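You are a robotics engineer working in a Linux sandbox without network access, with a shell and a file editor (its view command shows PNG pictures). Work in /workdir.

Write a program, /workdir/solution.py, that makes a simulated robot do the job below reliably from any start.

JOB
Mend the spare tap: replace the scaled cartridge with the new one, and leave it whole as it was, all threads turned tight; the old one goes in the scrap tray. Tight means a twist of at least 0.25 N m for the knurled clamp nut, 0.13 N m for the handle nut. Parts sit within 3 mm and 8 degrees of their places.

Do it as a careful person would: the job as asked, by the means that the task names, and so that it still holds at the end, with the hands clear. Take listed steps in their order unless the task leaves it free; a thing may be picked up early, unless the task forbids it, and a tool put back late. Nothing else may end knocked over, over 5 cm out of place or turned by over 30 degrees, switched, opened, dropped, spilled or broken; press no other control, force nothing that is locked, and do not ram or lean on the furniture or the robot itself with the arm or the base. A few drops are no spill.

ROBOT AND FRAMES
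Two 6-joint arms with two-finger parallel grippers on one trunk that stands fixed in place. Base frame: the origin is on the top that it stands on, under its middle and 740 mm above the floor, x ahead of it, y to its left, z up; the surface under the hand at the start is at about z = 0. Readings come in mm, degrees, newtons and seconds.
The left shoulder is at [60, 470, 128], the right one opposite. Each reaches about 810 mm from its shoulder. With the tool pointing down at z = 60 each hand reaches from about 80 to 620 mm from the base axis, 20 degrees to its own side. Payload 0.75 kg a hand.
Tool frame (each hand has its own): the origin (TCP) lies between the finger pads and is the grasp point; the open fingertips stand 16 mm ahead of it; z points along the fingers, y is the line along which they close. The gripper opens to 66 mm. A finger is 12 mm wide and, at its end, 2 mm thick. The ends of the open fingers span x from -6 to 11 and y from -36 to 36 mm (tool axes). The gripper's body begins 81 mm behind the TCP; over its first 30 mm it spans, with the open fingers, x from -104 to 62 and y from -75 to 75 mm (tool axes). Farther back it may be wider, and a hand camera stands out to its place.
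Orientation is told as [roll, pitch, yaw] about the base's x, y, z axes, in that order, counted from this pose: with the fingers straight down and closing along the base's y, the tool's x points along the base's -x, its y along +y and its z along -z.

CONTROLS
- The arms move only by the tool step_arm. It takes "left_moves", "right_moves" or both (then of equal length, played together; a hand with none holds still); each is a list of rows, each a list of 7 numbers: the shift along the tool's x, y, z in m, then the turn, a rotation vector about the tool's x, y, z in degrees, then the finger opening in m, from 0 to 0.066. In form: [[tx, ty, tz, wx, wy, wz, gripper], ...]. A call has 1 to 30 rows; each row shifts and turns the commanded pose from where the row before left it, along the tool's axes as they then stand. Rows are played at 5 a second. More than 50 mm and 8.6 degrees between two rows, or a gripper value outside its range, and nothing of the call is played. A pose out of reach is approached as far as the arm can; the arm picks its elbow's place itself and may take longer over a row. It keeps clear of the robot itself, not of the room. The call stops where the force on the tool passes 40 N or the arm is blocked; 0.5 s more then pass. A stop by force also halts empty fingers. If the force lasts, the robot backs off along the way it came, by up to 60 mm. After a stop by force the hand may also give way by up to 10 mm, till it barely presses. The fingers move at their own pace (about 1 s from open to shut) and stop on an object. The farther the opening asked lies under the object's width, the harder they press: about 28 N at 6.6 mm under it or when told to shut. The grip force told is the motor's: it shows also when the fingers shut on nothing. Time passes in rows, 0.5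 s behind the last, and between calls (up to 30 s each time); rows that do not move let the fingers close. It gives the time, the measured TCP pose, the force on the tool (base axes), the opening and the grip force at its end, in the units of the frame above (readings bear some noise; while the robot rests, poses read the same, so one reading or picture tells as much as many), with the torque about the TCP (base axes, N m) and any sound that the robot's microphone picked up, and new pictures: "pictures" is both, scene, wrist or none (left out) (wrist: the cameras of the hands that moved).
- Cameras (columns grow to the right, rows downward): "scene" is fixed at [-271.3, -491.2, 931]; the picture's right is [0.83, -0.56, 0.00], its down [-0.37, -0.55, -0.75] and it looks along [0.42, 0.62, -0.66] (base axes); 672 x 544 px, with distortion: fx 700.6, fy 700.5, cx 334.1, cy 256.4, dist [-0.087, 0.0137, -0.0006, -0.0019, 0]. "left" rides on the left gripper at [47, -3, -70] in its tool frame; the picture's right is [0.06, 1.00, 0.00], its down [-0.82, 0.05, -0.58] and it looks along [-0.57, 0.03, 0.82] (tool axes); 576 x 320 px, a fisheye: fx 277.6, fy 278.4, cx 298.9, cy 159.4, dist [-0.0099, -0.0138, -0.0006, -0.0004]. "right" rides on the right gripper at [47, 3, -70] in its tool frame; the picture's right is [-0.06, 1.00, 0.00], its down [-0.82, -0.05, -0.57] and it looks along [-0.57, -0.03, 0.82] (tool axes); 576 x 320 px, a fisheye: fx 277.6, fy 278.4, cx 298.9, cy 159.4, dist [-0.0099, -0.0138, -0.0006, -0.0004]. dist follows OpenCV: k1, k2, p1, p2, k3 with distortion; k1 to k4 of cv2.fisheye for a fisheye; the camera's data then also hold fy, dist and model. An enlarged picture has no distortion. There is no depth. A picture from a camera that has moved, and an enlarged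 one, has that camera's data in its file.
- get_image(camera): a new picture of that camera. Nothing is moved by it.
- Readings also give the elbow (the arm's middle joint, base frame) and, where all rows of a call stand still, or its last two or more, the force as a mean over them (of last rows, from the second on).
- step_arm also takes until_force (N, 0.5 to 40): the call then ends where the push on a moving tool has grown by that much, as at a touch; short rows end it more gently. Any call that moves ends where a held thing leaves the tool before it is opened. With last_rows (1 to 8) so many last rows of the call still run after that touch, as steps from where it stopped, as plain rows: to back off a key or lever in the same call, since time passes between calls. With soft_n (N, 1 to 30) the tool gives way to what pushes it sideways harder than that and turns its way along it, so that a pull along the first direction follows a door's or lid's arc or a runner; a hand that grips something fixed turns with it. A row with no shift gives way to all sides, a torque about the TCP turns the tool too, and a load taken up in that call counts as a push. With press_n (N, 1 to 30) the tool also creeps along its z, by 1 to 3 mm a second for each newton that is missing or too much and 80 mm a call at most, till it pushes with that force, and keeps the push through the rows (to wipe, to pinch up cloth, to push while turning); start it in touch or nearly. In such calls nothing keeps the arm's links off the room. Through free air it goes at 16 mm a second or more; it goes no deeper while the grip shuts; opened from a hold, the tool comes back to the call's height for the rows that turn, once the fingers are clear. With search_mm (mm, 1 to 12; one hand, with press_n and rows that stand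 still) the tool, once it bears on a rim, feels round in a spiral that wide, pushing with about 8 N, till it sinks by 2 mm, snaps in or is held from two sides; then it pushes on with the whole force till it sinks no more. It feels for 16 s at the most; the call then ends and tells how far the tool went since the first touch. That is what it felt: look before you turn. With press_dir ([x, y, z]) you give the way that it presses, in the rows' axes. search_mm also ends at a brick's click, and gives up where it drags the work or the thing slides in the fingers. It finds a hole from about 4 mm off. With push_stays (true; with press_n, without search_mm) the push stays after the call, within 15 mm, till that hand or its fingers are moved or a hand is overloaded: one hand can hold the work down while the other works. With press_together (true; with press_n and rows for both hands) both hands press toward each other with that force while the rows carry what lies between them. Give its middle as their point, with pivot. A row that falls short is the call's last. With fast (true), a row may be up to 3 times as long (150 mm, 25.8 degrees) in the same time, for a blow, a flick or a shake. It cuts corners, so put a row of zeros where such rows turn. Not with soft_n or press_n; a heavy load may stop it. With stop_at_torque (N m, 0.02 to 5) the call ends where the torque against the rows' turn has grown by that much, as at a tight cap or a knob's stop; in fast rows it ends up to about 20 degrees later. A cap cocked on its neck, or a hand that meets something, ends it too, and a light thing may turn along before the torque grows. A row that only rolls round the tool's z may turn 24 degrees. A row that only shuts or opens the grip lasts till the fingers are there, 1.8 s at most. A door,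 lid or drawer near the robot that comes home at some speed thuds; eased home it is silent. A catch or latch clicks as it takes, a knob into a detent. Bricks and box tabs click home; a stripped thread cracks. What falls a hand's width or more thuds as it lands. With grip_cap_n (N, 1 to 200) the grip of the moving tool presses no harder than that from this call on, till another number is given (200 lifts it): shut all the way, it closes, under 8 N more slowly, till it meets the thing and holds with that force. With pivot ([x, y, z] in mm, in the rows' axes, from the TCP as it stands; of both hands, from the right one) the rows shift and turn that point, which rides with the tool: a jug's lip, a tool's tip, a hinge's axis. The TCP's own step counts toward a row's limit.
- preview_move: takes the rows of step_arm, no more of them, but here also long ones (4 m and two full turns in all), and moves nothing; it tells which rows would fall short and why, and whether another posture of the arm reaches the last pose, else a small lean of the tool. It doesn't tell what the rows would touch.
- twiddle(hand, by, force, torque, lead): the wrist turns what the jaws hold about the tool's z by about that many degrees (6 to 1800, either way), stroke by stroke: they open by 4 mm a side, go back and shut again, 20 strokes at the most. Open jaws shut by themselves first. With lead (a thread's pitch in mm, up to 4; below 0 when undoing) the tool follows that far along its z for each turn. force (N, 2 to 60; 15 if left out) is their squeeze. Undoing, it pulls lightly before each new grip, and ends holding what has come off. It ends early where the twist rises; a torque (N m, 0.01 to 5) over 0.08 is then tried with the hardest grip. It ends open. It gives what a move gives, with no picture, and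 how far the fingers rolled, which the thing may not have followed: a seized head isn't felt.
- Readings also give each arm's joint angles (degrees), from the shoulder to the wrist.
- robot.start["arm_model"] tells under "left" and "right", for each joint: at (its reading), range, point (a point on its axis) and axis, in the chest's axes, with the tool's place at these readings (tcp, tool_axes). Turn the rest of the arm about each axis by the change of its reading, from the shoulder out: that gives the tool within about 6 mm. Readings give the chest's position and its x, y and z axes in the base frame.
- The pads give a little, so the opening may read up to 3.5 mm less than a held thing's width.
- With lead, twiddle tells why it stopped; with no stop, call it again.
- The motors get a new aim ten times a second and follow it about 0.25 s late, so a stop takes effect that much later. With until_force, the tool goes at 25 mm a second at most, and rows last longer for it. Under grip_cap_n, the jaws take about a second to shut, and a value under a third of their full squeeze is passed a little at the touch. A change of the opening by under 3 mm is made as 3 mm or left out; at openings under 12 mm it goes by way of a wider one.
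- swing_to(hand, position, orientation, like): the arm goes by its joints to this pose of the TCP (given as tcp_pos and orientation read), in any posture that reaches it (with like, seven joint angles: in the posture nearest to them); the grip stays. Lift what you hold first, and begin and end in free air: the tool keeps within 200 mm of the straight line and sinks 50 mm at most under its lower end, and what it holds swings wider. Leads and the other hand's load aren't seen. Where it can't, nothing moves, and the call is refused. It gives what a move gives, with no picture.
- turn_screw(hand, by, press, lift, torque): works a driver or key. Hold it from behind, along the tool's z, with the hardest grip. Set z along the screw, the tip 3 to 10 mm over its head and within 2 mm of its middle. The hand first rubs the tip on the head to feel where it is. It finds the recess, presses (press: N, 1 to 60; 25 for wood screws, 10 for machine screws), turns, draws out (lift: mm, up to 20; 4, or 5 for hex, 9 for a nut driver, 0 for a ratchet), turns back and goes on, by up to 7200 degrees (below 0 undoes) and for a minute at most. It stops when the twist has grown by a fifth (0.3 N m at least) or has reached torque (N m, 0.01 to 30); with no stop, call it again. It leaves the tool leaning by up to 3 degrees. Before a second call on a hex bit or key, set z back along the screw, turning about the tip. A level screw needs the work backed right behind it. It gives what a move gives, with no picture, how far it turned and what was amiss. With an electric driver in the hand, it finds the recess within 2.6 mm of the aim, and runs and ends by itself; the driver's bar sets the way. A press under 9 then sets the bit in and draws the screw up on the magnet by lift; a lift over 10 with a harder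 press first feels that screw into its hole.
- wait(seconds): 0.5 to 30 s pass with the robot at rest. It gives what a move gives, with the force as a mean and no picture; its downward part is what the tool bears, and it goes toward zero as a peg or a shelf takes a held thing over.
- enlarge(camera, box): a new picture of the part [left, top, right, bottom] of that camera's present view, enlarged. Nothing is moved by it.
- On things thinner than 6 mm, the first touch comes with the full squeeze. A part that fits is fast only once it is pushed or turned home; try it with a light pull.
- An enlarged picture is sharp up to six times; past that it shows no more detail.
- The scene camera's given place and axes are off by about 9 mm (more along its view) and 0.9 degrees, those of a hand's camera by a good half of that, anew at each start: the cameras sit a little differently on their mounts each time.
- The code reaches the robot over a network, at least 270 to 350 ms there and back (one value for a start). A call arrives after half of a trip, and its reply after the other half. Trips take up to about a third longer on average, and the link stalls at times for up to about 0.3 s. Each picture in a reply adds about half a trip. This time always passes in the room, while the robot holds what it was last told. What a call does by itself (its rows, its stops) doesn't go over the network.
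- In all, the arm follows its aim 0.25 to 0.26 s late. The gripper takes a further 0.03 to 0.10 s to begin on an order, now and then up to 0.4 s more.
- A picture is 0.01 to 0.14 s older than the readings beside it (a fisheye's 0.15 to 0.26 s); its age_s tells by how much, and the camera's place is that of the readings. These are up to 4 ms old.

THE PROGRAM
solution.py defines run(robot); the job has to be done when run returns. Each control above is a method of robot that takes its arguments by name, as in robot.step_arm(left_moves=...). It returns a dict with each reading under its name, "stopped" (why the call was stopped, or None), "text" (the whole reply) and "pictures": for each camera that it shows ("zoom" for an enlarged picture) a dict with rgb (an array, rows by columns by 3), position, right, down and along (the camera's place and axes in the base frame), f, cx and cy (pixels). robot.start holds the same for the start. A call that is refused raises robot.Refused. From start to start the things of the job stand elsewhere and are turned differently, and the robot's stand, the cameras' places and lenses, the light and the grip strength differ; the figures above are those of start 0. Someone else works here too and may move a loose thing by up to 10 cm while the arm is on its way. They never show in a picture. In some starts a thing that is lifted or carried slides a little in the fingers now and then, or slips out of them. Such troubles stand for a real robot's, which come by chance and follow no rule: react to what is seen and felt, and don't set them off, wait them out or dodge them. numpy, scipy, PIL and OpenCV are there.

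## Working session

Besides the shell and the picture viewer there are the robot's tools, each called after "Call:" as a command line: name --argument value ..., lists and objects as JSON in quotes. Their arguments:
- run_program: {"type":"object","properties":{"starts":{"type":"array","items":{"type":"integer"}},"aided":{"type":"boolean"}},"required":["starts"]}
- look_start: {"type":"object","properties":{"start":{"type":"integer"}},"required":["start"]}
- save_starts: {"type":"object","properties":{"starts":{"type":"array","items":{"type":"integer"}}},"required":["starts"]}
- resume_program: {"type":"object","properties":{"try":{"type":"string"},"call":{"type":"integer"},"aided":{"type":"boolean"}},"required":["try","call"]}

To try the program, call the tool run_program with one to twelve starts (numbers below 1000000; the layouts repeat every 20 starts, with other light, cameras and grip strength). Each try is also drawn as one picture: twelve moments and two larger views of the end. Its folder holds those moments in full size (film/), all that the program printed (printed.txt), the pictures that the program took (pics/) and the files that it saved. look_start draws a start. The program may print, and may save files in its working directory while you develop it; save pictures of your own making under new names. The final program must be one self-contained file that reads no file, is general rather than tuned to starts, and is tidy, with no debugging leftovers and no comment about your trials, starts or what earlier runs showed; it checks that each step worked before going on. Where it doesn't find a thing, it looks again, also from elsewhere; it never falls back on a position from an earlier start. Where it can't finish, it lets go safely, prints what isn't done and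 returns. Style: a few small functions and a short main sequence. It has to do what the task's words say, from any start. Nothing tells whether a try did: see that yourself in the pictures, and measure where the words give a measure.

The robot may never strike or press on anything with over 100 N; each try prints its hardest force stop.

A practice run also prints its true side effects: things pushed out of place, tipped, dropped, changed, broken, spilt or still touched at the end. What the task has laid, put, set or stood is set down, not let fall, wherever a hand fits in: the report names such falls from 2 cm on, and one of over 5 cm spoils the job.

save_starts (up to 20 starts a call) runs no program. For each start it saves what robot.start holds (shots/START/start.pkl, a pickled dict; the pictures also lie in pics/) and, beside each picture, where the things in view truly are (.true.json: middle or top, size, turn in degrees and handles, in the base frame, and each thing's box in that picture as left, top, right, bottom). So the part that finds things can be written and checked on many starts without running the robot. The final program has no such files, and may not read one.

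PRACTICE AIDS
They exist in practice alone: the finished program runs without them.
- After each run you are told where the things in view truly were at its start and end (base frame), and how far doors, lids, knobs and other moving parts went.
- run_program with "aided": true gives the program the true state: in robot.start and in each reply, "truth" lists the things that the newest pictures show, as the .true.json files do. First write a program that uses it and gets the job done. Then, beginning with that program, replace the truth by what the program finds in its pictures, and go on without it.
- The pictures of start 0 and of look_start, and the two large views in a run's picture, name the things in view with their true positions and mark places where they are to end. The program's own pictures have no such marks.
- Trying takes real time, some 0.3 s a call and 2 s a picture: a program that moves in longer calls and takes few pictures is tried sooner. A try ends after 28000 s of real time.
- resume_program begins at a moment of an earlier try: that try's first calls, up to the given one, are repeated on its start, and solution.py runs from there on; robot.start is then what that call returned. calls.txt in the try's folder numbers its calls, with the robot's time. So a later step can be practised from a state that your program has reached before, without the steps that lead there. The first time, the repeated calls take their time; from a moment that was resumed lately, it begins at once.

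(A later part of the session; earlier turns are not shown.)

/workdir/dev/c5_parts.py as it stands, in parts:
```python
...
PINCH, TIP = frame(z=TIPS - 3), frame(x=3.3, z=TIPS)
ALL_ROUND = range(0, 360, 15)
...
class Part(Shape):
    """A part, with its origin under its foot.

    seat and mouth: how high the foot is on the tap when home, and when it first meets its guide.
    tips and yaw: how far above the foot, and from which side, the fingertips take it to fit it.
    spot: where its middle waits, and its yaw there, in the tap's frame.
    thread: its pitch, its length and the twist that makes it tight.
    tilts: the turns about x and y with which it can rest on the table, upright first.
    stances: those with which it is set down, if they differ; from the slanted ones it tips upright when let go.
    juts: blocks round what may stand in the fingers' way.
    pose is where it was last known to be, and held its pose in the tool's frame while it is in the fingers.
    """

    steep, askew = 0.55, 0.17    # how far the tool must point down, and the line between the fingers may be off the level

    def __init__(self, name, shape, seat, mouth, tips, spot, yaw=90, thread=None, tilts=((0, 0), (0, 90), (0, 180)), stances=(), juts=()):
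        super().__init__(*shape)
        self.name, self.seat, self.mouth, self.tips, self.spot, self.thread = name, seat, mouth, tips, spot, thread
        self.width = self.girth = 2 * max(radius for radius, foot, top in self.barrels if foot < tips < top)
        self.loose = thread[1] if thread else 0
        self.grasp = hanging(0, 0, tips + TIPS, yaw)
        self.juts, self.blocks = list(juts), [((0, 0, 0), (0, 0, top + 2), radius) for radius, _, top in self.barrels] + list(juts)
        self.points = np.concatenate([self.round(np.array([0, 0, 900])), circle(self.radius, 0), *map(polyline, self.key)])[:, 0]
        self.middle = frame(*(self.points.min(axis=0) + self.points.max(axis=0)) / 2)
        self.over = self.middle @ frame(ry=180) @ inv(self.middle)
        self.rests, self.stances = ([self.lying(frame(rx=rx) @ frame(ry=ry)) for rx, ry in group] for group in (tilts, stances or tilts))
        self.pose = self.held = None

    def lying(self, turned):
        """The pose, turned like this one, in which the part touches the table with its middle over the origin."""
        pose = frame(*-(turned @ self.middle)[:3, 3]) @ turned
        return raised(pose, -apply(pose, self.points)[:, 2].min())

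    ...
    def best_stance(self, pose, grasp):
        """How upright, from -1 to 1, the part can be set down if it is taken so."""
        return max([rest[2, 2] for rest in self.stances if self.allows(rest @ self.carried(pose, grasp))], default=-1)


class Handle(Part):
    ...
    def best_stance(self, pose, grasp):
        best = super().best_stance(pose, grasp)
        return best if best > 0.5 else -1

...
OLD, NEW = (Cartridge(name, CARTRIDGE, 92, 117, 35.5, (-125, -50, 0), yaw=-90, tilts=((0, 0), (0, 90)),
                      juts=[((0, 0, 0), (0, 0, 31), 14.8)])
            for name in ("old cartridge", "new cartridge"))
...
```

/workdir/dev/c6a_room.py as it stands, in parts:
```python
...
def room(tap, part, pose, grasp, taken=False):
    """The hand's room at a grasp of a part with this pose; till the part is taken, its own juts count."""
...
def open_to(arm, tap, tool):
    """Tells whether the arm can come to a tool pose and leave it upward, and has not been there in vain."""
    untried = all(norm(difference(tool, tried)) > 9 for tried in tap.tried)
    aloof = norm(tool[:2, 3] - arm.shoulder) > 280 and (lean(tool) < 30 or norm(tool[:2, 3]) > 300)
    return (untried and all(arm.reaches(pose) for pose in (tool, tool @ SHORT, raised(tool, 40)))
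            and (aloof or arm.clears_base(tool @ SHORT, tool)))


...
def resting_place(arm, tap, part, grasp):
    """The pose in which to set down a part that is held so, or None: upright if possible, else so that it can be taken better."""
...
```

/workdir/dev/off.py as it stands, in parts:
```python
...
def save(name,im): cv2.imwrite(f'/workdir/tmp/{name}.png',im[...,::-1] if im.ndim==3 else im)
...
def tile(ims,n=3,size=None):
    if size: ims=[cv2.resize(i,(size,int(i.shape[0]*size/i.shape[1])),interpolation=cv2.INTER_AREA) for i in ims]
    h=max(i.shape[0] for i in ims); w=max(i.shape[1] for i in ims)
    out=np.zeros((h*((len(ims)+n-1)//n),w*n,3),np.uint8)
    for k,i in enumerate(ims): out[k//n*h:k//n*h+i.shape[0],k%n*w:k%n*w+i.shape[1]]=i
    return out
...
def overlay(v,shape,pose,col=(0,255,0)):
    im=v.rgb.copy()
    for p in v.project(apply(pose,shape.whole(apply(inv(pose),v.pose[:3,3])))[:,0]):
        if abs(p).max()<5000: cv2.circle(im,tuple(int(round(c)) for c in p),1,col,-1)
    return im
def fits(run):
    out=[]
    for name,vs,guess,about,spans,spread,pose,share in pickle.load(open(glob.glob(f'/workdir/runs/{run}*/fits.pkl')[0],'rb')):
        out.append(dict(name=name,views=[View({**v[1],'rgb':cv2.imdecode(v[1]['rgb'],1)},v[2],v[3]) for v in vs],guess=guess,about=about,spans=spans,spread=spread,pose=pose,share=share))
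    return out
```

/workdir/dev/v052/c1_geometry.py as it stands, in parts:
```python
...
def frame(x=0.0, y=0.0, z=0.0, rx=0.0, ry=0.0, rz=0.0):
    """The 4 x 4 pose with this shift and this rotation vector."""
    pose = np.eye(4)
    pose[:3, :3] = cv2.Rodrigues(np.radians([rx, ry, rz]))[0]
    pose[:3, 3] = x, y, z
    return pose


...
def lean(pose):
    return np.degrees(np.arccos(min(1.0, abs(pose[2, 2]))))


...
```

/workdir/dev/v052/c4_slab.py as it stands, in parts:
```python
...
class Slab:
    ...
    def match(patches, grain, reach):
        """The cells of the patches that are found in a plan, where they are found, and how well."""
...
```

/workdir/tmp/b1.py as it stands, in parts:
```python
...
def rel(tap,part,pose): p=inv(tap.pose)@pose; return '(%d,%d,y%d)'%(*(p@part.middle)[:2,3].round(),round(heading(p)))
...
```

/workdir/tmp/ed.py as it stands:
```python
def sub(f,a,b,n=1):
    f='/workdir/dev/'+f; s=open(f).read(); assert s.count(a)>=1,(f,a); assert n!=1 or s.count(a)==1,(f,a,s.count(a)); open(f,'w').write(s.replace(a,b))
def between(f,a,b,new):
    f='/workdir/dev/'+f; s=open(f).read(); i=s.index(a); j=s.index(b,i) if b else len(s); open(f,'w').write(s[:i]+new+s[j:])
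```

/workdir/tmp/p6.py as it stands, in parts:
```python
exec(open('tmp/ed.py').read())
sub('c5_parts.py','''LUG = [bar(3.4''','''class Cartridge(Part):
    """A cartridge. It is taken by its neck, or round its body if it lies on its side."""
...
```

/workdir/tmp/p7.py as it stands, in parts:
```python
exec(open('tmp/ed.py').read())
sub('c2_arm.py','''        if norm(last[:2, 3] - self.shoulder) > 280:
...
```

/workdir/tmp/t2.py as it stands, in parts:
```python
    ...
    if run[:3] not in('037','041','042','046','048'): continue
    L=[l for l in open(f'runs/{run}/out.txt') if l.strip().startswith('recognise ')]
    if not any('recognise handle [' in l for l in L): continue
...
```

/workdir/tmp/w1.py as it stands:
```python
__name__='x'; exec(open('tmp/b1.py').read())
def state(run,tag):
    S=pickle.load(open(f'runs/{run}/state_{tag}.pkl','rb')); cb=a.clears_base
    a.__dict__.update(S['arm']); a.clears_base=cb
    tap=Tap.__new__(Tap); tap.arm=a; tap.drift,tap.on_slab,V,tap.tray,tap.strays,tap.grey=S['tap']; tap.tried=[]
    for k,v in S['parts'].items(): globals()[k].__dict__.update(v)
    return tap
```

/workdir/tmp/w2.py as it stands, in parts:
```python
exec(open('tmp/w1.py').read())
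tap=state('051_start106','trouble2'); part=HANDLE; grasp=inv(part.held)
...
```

```bash
cd /workdir; cat > dev/sm.sh <<'E'
#!/bin/sh
cd /workdir; for d in runs/${1}*/; do echo "== $d"; grep -E "^TRUTH fell|^MINE  found|^RESULT|^Mishap|^ *drag|Error|^cpu|^LATE|^ *lift|^ *set_down" $d/out.txt | grep -v "forced drop" | sed -E 's/  +/ /g; s/TRUTH fell/fell/; s/Mishap: //; s/new cartridge //; s/MINE found/found/; s/ t [0-9]+$//; s/ -> None//; s/lift \[([^ ]* ?[^ ]+ [^ ]+ [^ ]+).*\]/lift \1/' | cut -c1-75 | uniq -c | sed -E 's/^ +1 //; s/^ +//' | head -60 | tr '\n' '|' ; echo; done
E
sh dev/sm.sh 054
```

```text
== runs/054_start136/
lift  0. 0. 51.5 n 103|set_down n 122|lift  0. 0. 51.5 n 141|RESULT 0 True n 141|fell [-137. -117. 14.] tilt 90 yaw -24.0|found [-53.09 -66.25 41.06] tilt 1 yaw -2|the is not in the fingers.|found [-131.91 -119.07 19.14] tilt 90 yaw -113|found [-159.34 -82.58 17.46] tilt 90 yaw -115|drag n 323|found [-178.8 -38.37 19.22] tilt 90 yaw -116|drag n 371|found [-193.22 -15.12 19.82] tilt 88 yaw -137|drag n 417|LATE|cpu 223.748021124|
== runs/054_start142/
lift  0. 0. 51.5 n 105|set_down n 121|lift  0. 0. 51.5 n 138|RESULT 0 True n 138|fell [-107. 37. 17.] tilt 90 yaw 178.0|found [-108.19 33.84 17.28] tilt 89 yaw 88|lift  -8.48 0. 48.62 n 235|set_down n 257|lift  0. 0. 51.5 n 282|RESULT 1 True n 282|fell [-128. -147. 14.] tilt 90 yaw -11.0|found [-123.41 -146.93 13.58] tilt 90 yaw -101|found [-151.7 -170.77 15.88] tilt 90 yaw -103|drag n 349|lift  -4.24 -7.35 22.62 n 362|set_down n 384|lift  0. 0. 51.5 n 403|RESULT 2 True n 403|fell [ -61. -157. 17.] tilt 90 yaw -179.0|found [ -57.88 -156.97 17.84] tilt 90 yaw -90|lift -13. 0. 15.5 0. n 458|set_down n 476|LATE|cpu 175.179506087|
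== runs/054_start143/
lift  0. 0. 51.5 n 75|RESULT 0 True n 75|fell [ -90. -141. 17.] tilt 90 yaw -179.0|found [ -87.85 -141.96 15.39] tilt 89 yaw -89|found [ -94.36 -177.8 17.49] tilt 90 yaw -89|drag n 147|lift -13. 0. 15.5 0. n 167|set_down n 188|lift  -8.48 0. 48.62 n 213|set_down n 232|lift  0. 0. 51.5 n 256|RESULT 1 True n 256|fell [ -25. -166. 17.] tilt 90 yaw -180.0|found [ -22.13 -166.19 16.76] tilt 90 yaw -90|lift -13. 0. 15.5 0. n 309|set_down n 325|lift  -8.19 2.2 48.62 n 360|set_down n 377|lift  0. 0. 51.5 n 394|RESULT 2 True n 394|fell [-212. -14. 14.] tilt 90 yaw -159.0|found [-211.11 -16.56 15.51] tilt 90 yaw 111|lift  -7.35 -4.24 48.62 n 448|set_down n 470|lift  0. 0. 51.5 n 487|RESULT 3 True n 487|fell [-121. -73. 14.] tilt 90 yaw -83.0|LATE|cpu 147.335497222|
== runs/054_start147/
lift  0. 0. 51.5 n 79|RESULT 0 True n 79|fell [ -59. -330. 17.] tilt 90 yaw 178.0|found [ -57.15 -327.63 17.15] tilt 89 yaw -92|found [ -60.03 -337.58 17.05] tilt 90 yaw -98|drag n 200|the is not in the fingers.|found [ -58.03 -337.45 17.23] tilt 90 yaw -99|found [ -71.29 -335.25 18.25] tilt 90 yaw -90|drag n 396|drag RAISES Trouble('the was not found') n 489|3 the was not found.|LATE|cpu 203.937062117|
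== runs/054_start151/
lift  8.87 0. 48.16 n 89|set_down n 112|lift  0. 0. 51.5 n 154|set_down n 170|lift  0. 0. 51.5 n 192|RESULT 0 True n 192|fell [ -11. -156. 15.] tilt 90 yaw -160.0|found [ -9.69 -154.67 16.07] tilt 90 yaw -74|found [ -36.88 -144.43 19.28] tilt 89 yaw -43|drag n 256|found [ -64.34 -137.61 17.13] tilt 90 yaw -23|drag n 283|found [-110.98 -137.57 18.82] tilt 90 yaw -24|drag n 319|found [-133.35 -173.63 17.98] tilt 90 yaw -25|drag n 356|found [-136.52 -213.19 18.96] tilt 90 yaw -26|drag n 395|found [-140.81 -214.84 18.2 ] tilt 90 yaw -35|drag n 440|found [-148.68 -213.13 17.65] tilt 89 yaw -43|drag n 477|found [-151.59 -211.04 18.6 ] tilt 89 yaw -43|drag n 525|LATE|cpu 193.807047638|
== runs/054_start154/
lift  0. 0. 51.5 n 98|set_down n 115|lift  0. 0. 51.5 n 161|set_down n 176|lift  0. 0. 51.5 n 193|RESULT 0 True n 193|fell [-111. 27. 17.] tilt 90 yaw 180.0|found [-111.83 26.78 20.15] tilt 89 yaw 90|the arm was stopped (stopped in row 5 (left hand): the force on the tool pa|found [-112.1 26.51 21.09] tilt 90 yaw 90|lift -11.25 0. 45.6 0. n 317|set_down n 334|lift  -8.48 0. 22.62 n 367|set_down n 391|lift  0. 0. 51.5 n 415|RESULT 1 True n 415|fell [-100. 23. 27.] tilt 73 yaw -133.0|Mishap the was not found|the is not where it was.|found [-45.38 -34.43 47.86] tilt 89 yaw -107|LATE|cpu 154.165165836|
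```

```bash
cd /workdir; for s in 136 151 142 143 154; do echo "== $s ok $(grep -c 'every row is' runs/054_start$s/out.txt)"; grep preview runs/054_start$s/out.txt | grep -v "every row is" | sed -E 's/.*preview_move//; s/[0-9.]+ (mm|degrees)/X/g' | cut -c1-130 | sort | uniq -c | sort -rn | head -4; done; grep -v "every row" runs/054_start154/out.txt | grep -B8 -A3 "the force on the tool" | head -14 | cut -c1-200; grep -v "every row" runs/054_start136/out.txt | sed -n '/TRUTH fell/,/not in the fingers/p' | cut -c1-170 | head -24
```

```text
== 136 ok 98
== 151 ok 65
== 142 ok 100
== 143 ok 64
      1  ["left hand would fall short: row 5, 6, 7, 8, 9, 10, 11, 12 (row 5: the arm would meet the robot's body; short by X and X; anothe
== 154 ok 155
      2  ["left hand would fall short: row 7, 8, 9, 10, 11, 12 (row 7: the arm would meet the robot's body; short by X and X; no clear pos
      1  ["left hand would fall short: row 8, 9, 10, 11, 12 (row 8: the arm would meet the robot's body; short by X and X; no clear postur
      1  ["left hand would fall short: row 12 (row 12: the arm would meet the robot's body; short by X and X; another posture of the arm r
search new cartridge -> [159.89 189.67  18.8  -67.88  70.12  71.22] n 247 t 458
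MINE  found new cartridge [-111.83   26.78   20.15] tilt 89 yaw 90
TRUTH found new cartridge [-111.   27.   17.] tilt 90 yaw 180.0
 find_lug new cartridge -> False n 248 t 458
  # 252 preview_move ["left hand would fall short: row 12 (row 12: the arm would meet the robot's body; short by 51.0 mm and 2.0 degrees; another posture of the arm reaches the last pose)"]
 way_up -> ([159.89 189.67  18.8  -67.88  70.12  71.22], [-13.     0.     9.5  127.28  -0.   127.28], False) n 270 t 458
  fit 14 new cartridge off [-0.13 -0.78  0.64 -0.67  3.75 -0.43] share 0.37
  fit 15 new cartridge off [-0.13 -0.78  0.64 -0.67  3.75 -0.43] share 0.37
  # 276 step_arm ['stopped in row 5 (left hand): the force on the tool passed its limit at 52 N (the readings are from after the stop); the commanded pose is now the measured one']
  close_on RAISES Trouble('the arm was stopped (stopped in row 5 (left hand): the force on the tool passed its limit at 52 N (the readings are from after the stop); the commanded pose is now the measu
 pick_up RAISES Trouble('the arm was stopped (stopped in row 5 (left hand): the force on the tool passed its limit at 52 N (the readings are from after the stop); the commanded pose is now the measure
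Mishap: the arm was stopped (stopped in row 5 (left hand): the force on the tool passed its limit at 52 N (the readings are from after the stop); the commanded pose is now the measured one).
TROUBLE n 276 p [-101.04  -14.21   75.39] tilt [-4.24 -1.69] yaw -87.0 F [0.4 0.  1.8] M [-0.09 -0.35  0.14] w 43.5 dz 0.00
   truth {'name': 'new cartridge', 'centre': [159.0, 230.0, 17.0], 'yaw': 180.0, 'tilt': 90, 'foot_top_z': [0.0, 34.0]}
TRUTH fell new cartridge [-137. -117.   14.] tilt 90 yaw -24.0
STATE drop0 call 147
  sight -> [268.02 207.5   -0.13  -0.01   0.06   0.1 ] n 151 t 280
   fit 8 new cartridge off [  0.15  -0.72   1.92  -0.47  -0.43 -29.1 ] share 0.14
 seen_on_tap new cartridge -> None n 152 t 280
  fit 9 new cartridge off [ 0.14  0.14 -0.14 -0.32 -0.01 -1.37] share 0.43
  fit 10 new cartridge off [-0.06 -0.05 -0.33  5.89 13.57  0.08] share 0.36
  fit 11 new cartridge off [ 0.48 -0.18  1.54 17.   38.42  0.05] share 0.27
  fit 12 new cartridge off [-0.24 -0.05  1.04 24.48 -1.41  0.44] share 0.11
  fit 13 new cartridge off [ 0.02 -0.07 -0.12 -0.94  0.38  0.11] share 0.15
  fit 14 new cartridge off [-0.   -0.11 -0.11  0.05 -0.04 -0.03] share 0.12
  fit 15 new cartridge off [-0.05 -0.35 -0.04 -0.71  0.05 -0.15] share 0.06
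  fit 16 new cartridge off [-0.09  0.03  0.19 -0.1  -0.02 -0.03] share 0.07
search new cartridge -> [214.93 138.34   0.05  -1.03   0.12  -1.5 ] n 242 t 523
MINE  found new cartridge [-53.09 -66.25  41.06] tilt 1 yaw -2
TRUTH found new cartridge [-137. -117.   14.] tilt 90 yaw -24.0
 find_lug new cartridge -> False n 243 t 523
 way_up -> ([214.93 138.34   0.05  -1.03   0.12  -1.5 ], [  -2.06   -3.56   50.86 -148.44  -85.7   -19.54], False) n 243 t 523
  fit 17 new cartridge off [  0.63  -0.08  -0.21  -0.56  -0.   -17.11] share 0.49
 way_up -> ([214.68 138.03  -0.13  -1.57   0.27 -18.61], [  -0.     -4.11   50.86 -119.27 -119.27  -15.7 ], False) n 246 t 533
  fit 18 new cartridge off [ 5.35 -1.81 -0.24  0.02  0.32 13.67] share 0.43
  fit 19 new cartridge off [-0.11  0.38  0.8   0.34 -0.01 -0.87] share 0.46
  close_on RAISES Trouble('the new cartridge is not in the fingers') n 256
```

```bash
cd /workdir; cat > tmp/w5.py <<'E'
exec(open('tmp/w1.py').read())
import re
def test(run,n):
    tap=state(run,'drop0'); part=NEW; part.held=None
    P=[l for l in open(f'runs/{run}/out.txt') if re.match(r' *search new',l)]
    for l in P[n]:
        part.pose=frame(*map(float,l[l.index('[')+1:l.index(']')].split()))
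        ways=part.ways(part.pose); R=[(room(tap,part,*w),w) for w in ways]; R=[r for r in R if r[0]>0]
        ok=[(r,w) for r,w in R if open_to(a,tap,w[0]@w[1])]
        print(rel(tap,part,part.pose),'roomy',len(R),'open',len(ok),' '.join('%.1f/L%d/z%d/s%.1f/%s'%(r,lean(w[0]@w[1]),(w[1]@PINCH)[2,3],part.best_stance(*w),resting_place(a,tap,part,w[1]) is not None) for r,w in sorted(ok,key=lambda x:-x[0])[:5]))
test('054_start136',slice(1,5)); test('054_start151',slice(0,6))
E
timeout 250 python tmp/w5.py
```

```text
(-132,-119,y-113) roomy 3 open 3 0.4/L20/z9/s-1.0/False 0.3/L2/z35/s-1.0/False 0.2/L2/z15/s-1.0/False
(-159,-83,y-115) roomy 13 open 12 2.4/L6/z9/s-1.0/False 2.4/L8/z15/s0.0/True 2.2/L6/z15/s-1.0/False 1.8/L26/z14/s-1.0/False 1.3/L21/z9/s-1.0/False
(-179,-38,y-116) roomy 19 open 18 2.5/L6/z15/s-1.0/False 2.5/L6/z9/s-1.0/False 2.5/L26/z14/s-1.0/False 2.4/L8/z15/s-1.0/False 1.9/L20/z9/s-1.0/False
(-193,-15,y-137) roomy 9 open 9 2.5/L18/z9/s-1.0/False 2.5/L1/z15/s-1.0/False 1.9/L1/z9/s-1.0/False 1.5/L18/z35/s-1.0/False 1.3/L26/z14/s-1.0/False
(-10,-155,y-74) roomy 0 open 0 
(-37,-145,y-43) roomy 10 open 9 2.5/L19/z15/s-1.0/False 2.4/L19/z9/s-1.0/False 1.7/L21/z9/s-1.0/False 1.7/L26/z14/s-1.0/False 1.7/L4/z15/s-1.0/False
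(-64,-138,y-23) roomy 20 open 20 2.5/L20/z15/s-1.0/False 2.5/L20/z9/s-1.0/False 2.5/L5/z15/s-1.0/False 2.5/L5/z9/s-1.0/False 2.5/L26/z14/s-1.0/False
(-111,-138,y-24) roomy 21 open 16 2.5/L20/z15/s-1.0/False 2.5/L21/z15/s-1.0/False 2.5/L20/z9/s-1.0/False 2.5/L21/z9/s-1.0/False 2.5/L5/z15/s-1.0/False
(-133,-174,y-25) roomy 11 open 7 2.5/L20/z15/s-1.0/False 2.5/L20/z9/s-1.0/False 2.5/L4/z15/s-1.0/False 1.5/L20/z35/s-1.0/False 1.3/L20/z41/s-1.0/False
(-136,-213,y-26) roomy 13 open 3 2.5/L4/z15/s-1.0/False 0.3/L4/z41/s-1.0/False 0.3/L4/z35/s-1.0/False
```

```bash
cd /workdir; cat > tmp/p8.py <<'E'
exec(open('tmp/ed.py').read())
sub('c5_parts.py','''([self.lying(frame(rx=rx) @ frame(ry=ry)) for rx, ry in group] for group in (tilts, stances or tilts))''',
'''([self.lying(frame(rx=rx) @ frame(ry=ry) @ frame(rz=sum(roll))) for rx, ry, *roll in group]
                                    for group in (tilts, stances or tilts))''')
sub('c5_parts.py','''    tilts: the turns about x and y with which it can rest on the table, upright first.''','''    tilts: the turns about x, y and its own axis with which it can rest on the table, upright first.''')
sub('c5_parts.py','''                      juts=[((0, 0, 0), (0, 0, 31), 14.8)])''','''                      stances=((0, 0), *((0, 90, roll) for roll in ALL_ROUND)), juts=[((0, 0, 0), (0, 0, 31), 14.8)])''')
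E
python tmp/p8.py; timeout 250 python tmp/w5.py | cut -c1-150; cat tmp/v2.py; grep -E "fit [0-9]+ new" runs/054_start136/out.txt | sed -n '8,22p' | cut -c1-90
```

```text
(-132,-119,y-113) roomy 3 open 3 0.4/L20/z9/s0.0/True 0.3/L2/z35/s0.0/True 0.2/L2/z15/s0.0/True
(-159,-83,y-115) roomy 13 open 12 2.4/L6/z9/s0.0/True 2.4/L8/z15/s0.0/True 2.2/L6/z15/s0.0/True 1.8/L26/z14/s0.0/True 1.3/L21/z9/s0.0/True
(-179,-38,y-116) roomy 19 open 18 2.5/L6/z15/s0.0/True 2.5/L6/z9/s0.0/True 2.5/L26/z14/s0.0/True 2.4/L8/z15/s0.0/True 1.9/L20/z9/s0.0/True
(-193,-15,y-137) roomy 9 open 9 2.5/L18/z9/s0.0/True 2.5/L1/z15/s0.0/True 1.9/L1/z9/s0.0/True 1.5/L18/z35/s0.0/True 1.3/L26/z14/s0.0/True
(-10,-155,y-74) roomy 0 open 0 
(-37,-145,y-43) roomy 10 open 9 2.5/L19/z15/s0.0/True 2.4/L19/z9/s0.0/True 1.7/L21/z9/s0.0/True 1.7/L26/z14/s0.0/True 1.7/L4/z15/s0.0/True
(-64,-138,y-23) roomy 20 open 20 2.5/L20/z15/s0.0/True 2.5/L20/z9/s0.0/True 2.5/L5/z15/s0.0/True 2.5/L5/z9/s0.0/True 2.5/L26/z14/s0.0/True
(-111,-138,y-24) roomy 21 open 16 2.5/L20/z15/s0.0/True 2.5/L21/z15/s0.0/True 2.5/L20/z9/s0.0/True 2.5/L21/z9/s0.0/True 2.5/L5/z15/s0.0/True
(-133,-174,y-25) roomy 11 open 7 2.5/L20/z15/s0.0/True 2.5/L20/z9/s0.0/True 2.5/L4/z15/s0.0/True 1.5/L20/z35/s0.0/True 1.3/L20/z41/s0.0/True
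(-136,-213,y-26) roomy 13 open 3 2.5/L4/z15/s0.0/True 0.3/L4/z41/s0.0/True 0.3/L4/z35/s0.0/True
import sys,cv2,numpy as np
exec(open('/workdir/dev/off.py').read())
run=sys.argv[1]
ims=[cv2.imread(f'/workdir/runs/{run}/fit{int(k):03d}.jpg')[...,::-1] for k in sys.argv[2:]]
save('a',tile(ims,3,400))
  fit 9 new cartridge off [ 0.14  0.14 -0.14 -0.32 -0.01 -1.37] share 0.43
  fit 10 new cartridge off [-0.06 -0.05 -0.33  5.89 13.57  0.08] share 0.36
  fit 11 new cartridge off [ 0.48 -0.18  1.54 17.   38.42  0.05] share 0.27
  fit 12 new cartridge off [-0.24 -0.05  1.04 24.48 -1.41  0.44] share 0.11
  fit 13 new cartridge off [ 0.02 -0.07 -0.12 -0.94  0.38  0.11] share 0.15
  fit 14 new cartridge off [-0.   -0.11 -0.11  0.05 -0.04 -0.03] share 0.12
  fit 15 new cartridge off [-0.05 -0.35 -0.04 -0.71  0.05 -0.15] share 0.06
  fit 16 new cartridge off [-0.09  0.03  0.19 -0.1  -0.02 -0.03] share 0.07
  fit 17 new cartridge off [  0.63  -0.08  -0.21  -0.56  -0.   -17.11] share 0.49
  fit 18 new cartridge off [ 5.35 -1.81 -0.24  0.02  0.32 13.67] share 0.43
  fit 19 new cartridge off [-0.11  0.38  0.8   0.34 -0.01 -0.87] share 0.46
   fit 20 new cartridge off [-1.46  0.87  4.89 -0.12  0.55  8.21] share 0.14
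  fit 21 new cartridge off [ -0.11   0.02   0.42   0.12 -31.61  -0.17] share 0.38
  fit 22 new cartridge off [ -0.84   0.2    2.4  -18.82 -43.87  -0.14] share 0.50
    fit 23 new cartridge off [-0.02  0.08 -0.24  3.67  6.87 -0.09] share 0.46
```

```bash
cd /workdir; cat > tmp/w6.py <<'E'
exec(open('dev/off.py').read())
ims=[]
for run,ks in (('054_start136',(10,11,20,22)),('054_start154',(13,14)),('054_start151',(16,18))):
    F=fits(run)
    for k in ks:
        f=F[k]; im=overlay(f['views'][0],NEW,f['pose']); cv2.putText(im,'%s %d %.2f z%.1f'%(run[-3:],k,f['share'],f['pose'][2,3]),(5,30),0,1,(255,255,0),2); ims.append(im)
save('a',tile(ims,4,400))
E
rm -f tmp/a.png; python tmp/w6.py
```

```text
(no output)
```

View /workdir/tmp/a.png

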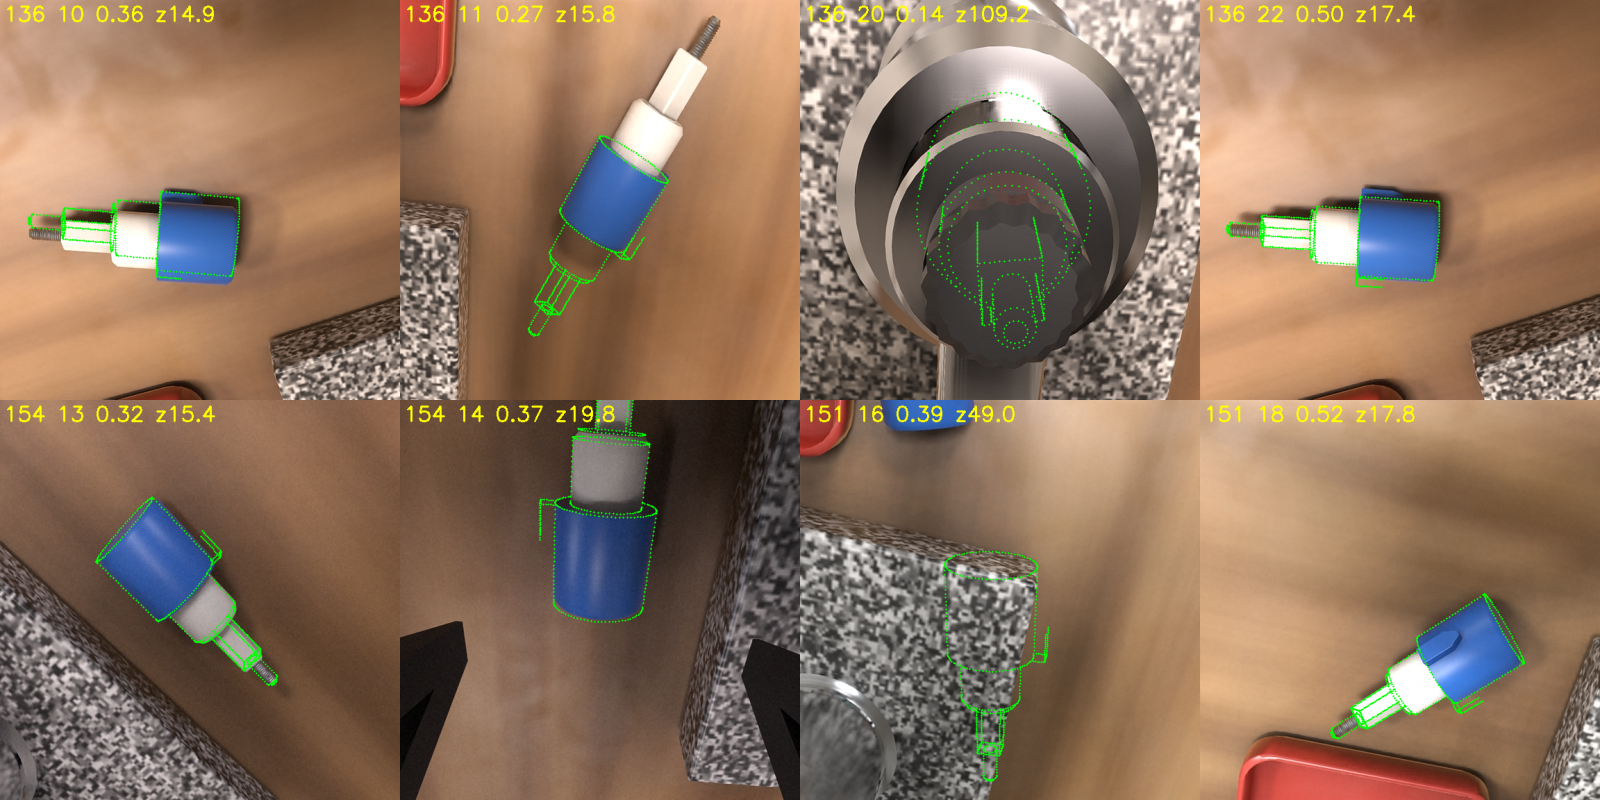

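```bash
cd /workdir && ls dev && wc -l dev/c[0-9]*_*.py && cat dev/c9_job.py
```

```text
base.py
c1_geometry.py
c2_arm.py
c3_edges.py
c4_slab.py
c5_parts.py
c6_tap.py
c6a_room.py
c7_hand.py
c8_table.py
c9_job.py
dbg.py
dr.sh
e1.py
e10.py
e11.py
e12.py
e13.py
e14.py
e15.py
e16.py
e17.py
e18.py
e19.py
e2.py
e20.py
e3.py
e4.py
e5.py
e6.py
e7.py
e8.py
e9.py
ev.sh
fits.py
geo.py
mk.sh
off.py
old
out.sh
sfm.py
show.py
sm.sh
tr.py
v032
v035
v036
v037
v042
v048
v052
  123 dev/c1_geometry.py
  255 dev/c2_arm.py
  160 dev/c3_edges.py
  134 dev/c4_slab.py
  154 dev/c5_parts.py
  104 dev/c6_tap.py
  120 dev/c6a_room.py
  223 dev/c7_hand.py
  336 dev/c8_table.py
  113 dev/c9_job.py
 1722 total


# ---------------------------------------------------------------- the job

def remove(arm, tap, part):
    """Takes a part off the tap, where it sits or hangs, and stands it on the table."""
    if part.pose[2, 3] > 80:
        (take_off if tap.bears(part) else pick_up)(arm, tap, part, part.grasp)
        park(arm, tap, part)


def in_tray(tap, part):
    return norm((part.pose @ part.middle - tap.tray)[:2, 3]) < 35


def scrap(arm, tap, part):
    """Takes the old cartridge out and stands it in the scrap tray, leaning the hand the more the farther that is."""
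    def standing():
        return tap.tray @ frame(rz=arm.outward(tap.tray) - heading(inv(part.held)))
    if tap.tray is None:
        find_tray(arm, tap)
    if in_tray(tap, part):
        return
    pitch = np.clip((norm(tap.tray[:2, 3] - arm.shoulder) - 520) / 3.5, 20, 45)
    (take_off if tap.bears(part) else pick_up)(arm, tap, part, part.leaning(-60, pitch))
    short = frame(*-(3.5 * pitch - 10) * direction(arm.outward(tap.tray)), 100)
    arm.travel(arm.within_reach(short @ standing() @ inv(part.held)), CARRY)
    tap.tray = tray_place(arm.look())
    if tap.tray is None:
        raise Trouble("the scrap tray is not where it was")
    pose = standing()
    hold_over(arm, part, pose)
    set_down(arm, tap, part, pose)
    find_tray(arm, tap)
    if not in_tray(tap, part):
        raise Trouble(f"the {part.name} is not in the tray")


def refit(arm, tap, part):
    """Puts a part on the tap, makes it fast and checks that it is home."""
    if tap.bears(part) and above_seat(tap, part) > part.loose + 3:
        remove(arm, tap, part)
    fresh = not tap.bears(part)
    if fresh:
        pick_up(arm, tap, part, part.grasp)
        put_on(arm, tap, part)
    if part.thread:
        screw_on(arm, tap, part, 3 if fresh else 0)
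    if part is DOME:
        press_home(arm, tap, part)
    withdraw(arm, 215 - arm.pose[2, 3])
    pose = seen_on_tap(arm, tap, part)
    if pose is not None:
        part.pose = pose
    if pose is None or above_seat(tap, part) > 3:
        raise Trouble(f"the {part.name} is not home")


def empty_hand(arm, tap, part):
    """Raises the hand after a mishap. A part that it holds and that comes along is parked; tells whether it was."""
    kept = holds(arm, part) and loosen(arm)
    if not kept:
        release(arm, part)
    arm.move(arm.within_reach(raised(arm.pose, max(0, CARRY - arm.pose[2, 3]))), 8)
    if kept:
        park(arm, tap, part)
    arm.grip(OPEN)
    return kept


def attempt(step, arm, tap, part):
    """Does a step; after a mishap it finds the part again and starts the step anew. Tells whether it got done."""
    tap.tried.clear()
    for tries in range(6):
        try:
            if tries and not empty_hand(arm, tap, part):
                part.pose = search(arm, tap, part)
            step(arm, tap, part)
            return True
        except (Trouble, arm.robot.Refused) as trouble:
            print(f"Mishap: {trouble}.")
    return False


def find_tap(arm):
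    """Finds the tap, calibrates the arm on it and surveys the table; gives the tap or None."""
    for _ in range(3):
        try:
            stow_right_arm(arm.robot)
            tap = Tap(arm)
            survey(arm, tap)
            return tap
        except (Trouble, arm.robot.Refused) as trouble:
            print(f"Mishap: {trouble}.")


def stand_clear(arm, tap, part):
    """Puts down what the hand may still hold, and raises it."""
    with contextlib.suppress(Trouble, arm.robot.Refused):
        empty_hand(arm, tap, part)
    with contextlib.suppress(Trouble, arm.robot.Refused):
        arm.move(arm.within_reach(raised(arm.pose, 310 - arm.pose[2, 3])))


def run(robot):
    steps = [(remove, part) for part in COVERS] + [(scrap, OLD)] + [(refit, part) for part in (NEW, *COVERS[::-1])]
    arm = Arm(robot)
    tap = find_tap(arm)
    while tap and steps and attempt(steps[0][0], arm, tap, steps[0][1]):
        steps.pop(0)
    if tap:
        stand_clear(arm, tap, steps[0][1] if steps else HANDLE_NUT)
    print("Not done: " + ", ".join(f"{step.__name__} the {part.name}" for step, part in steps) + "." if steps else "Done.")
```

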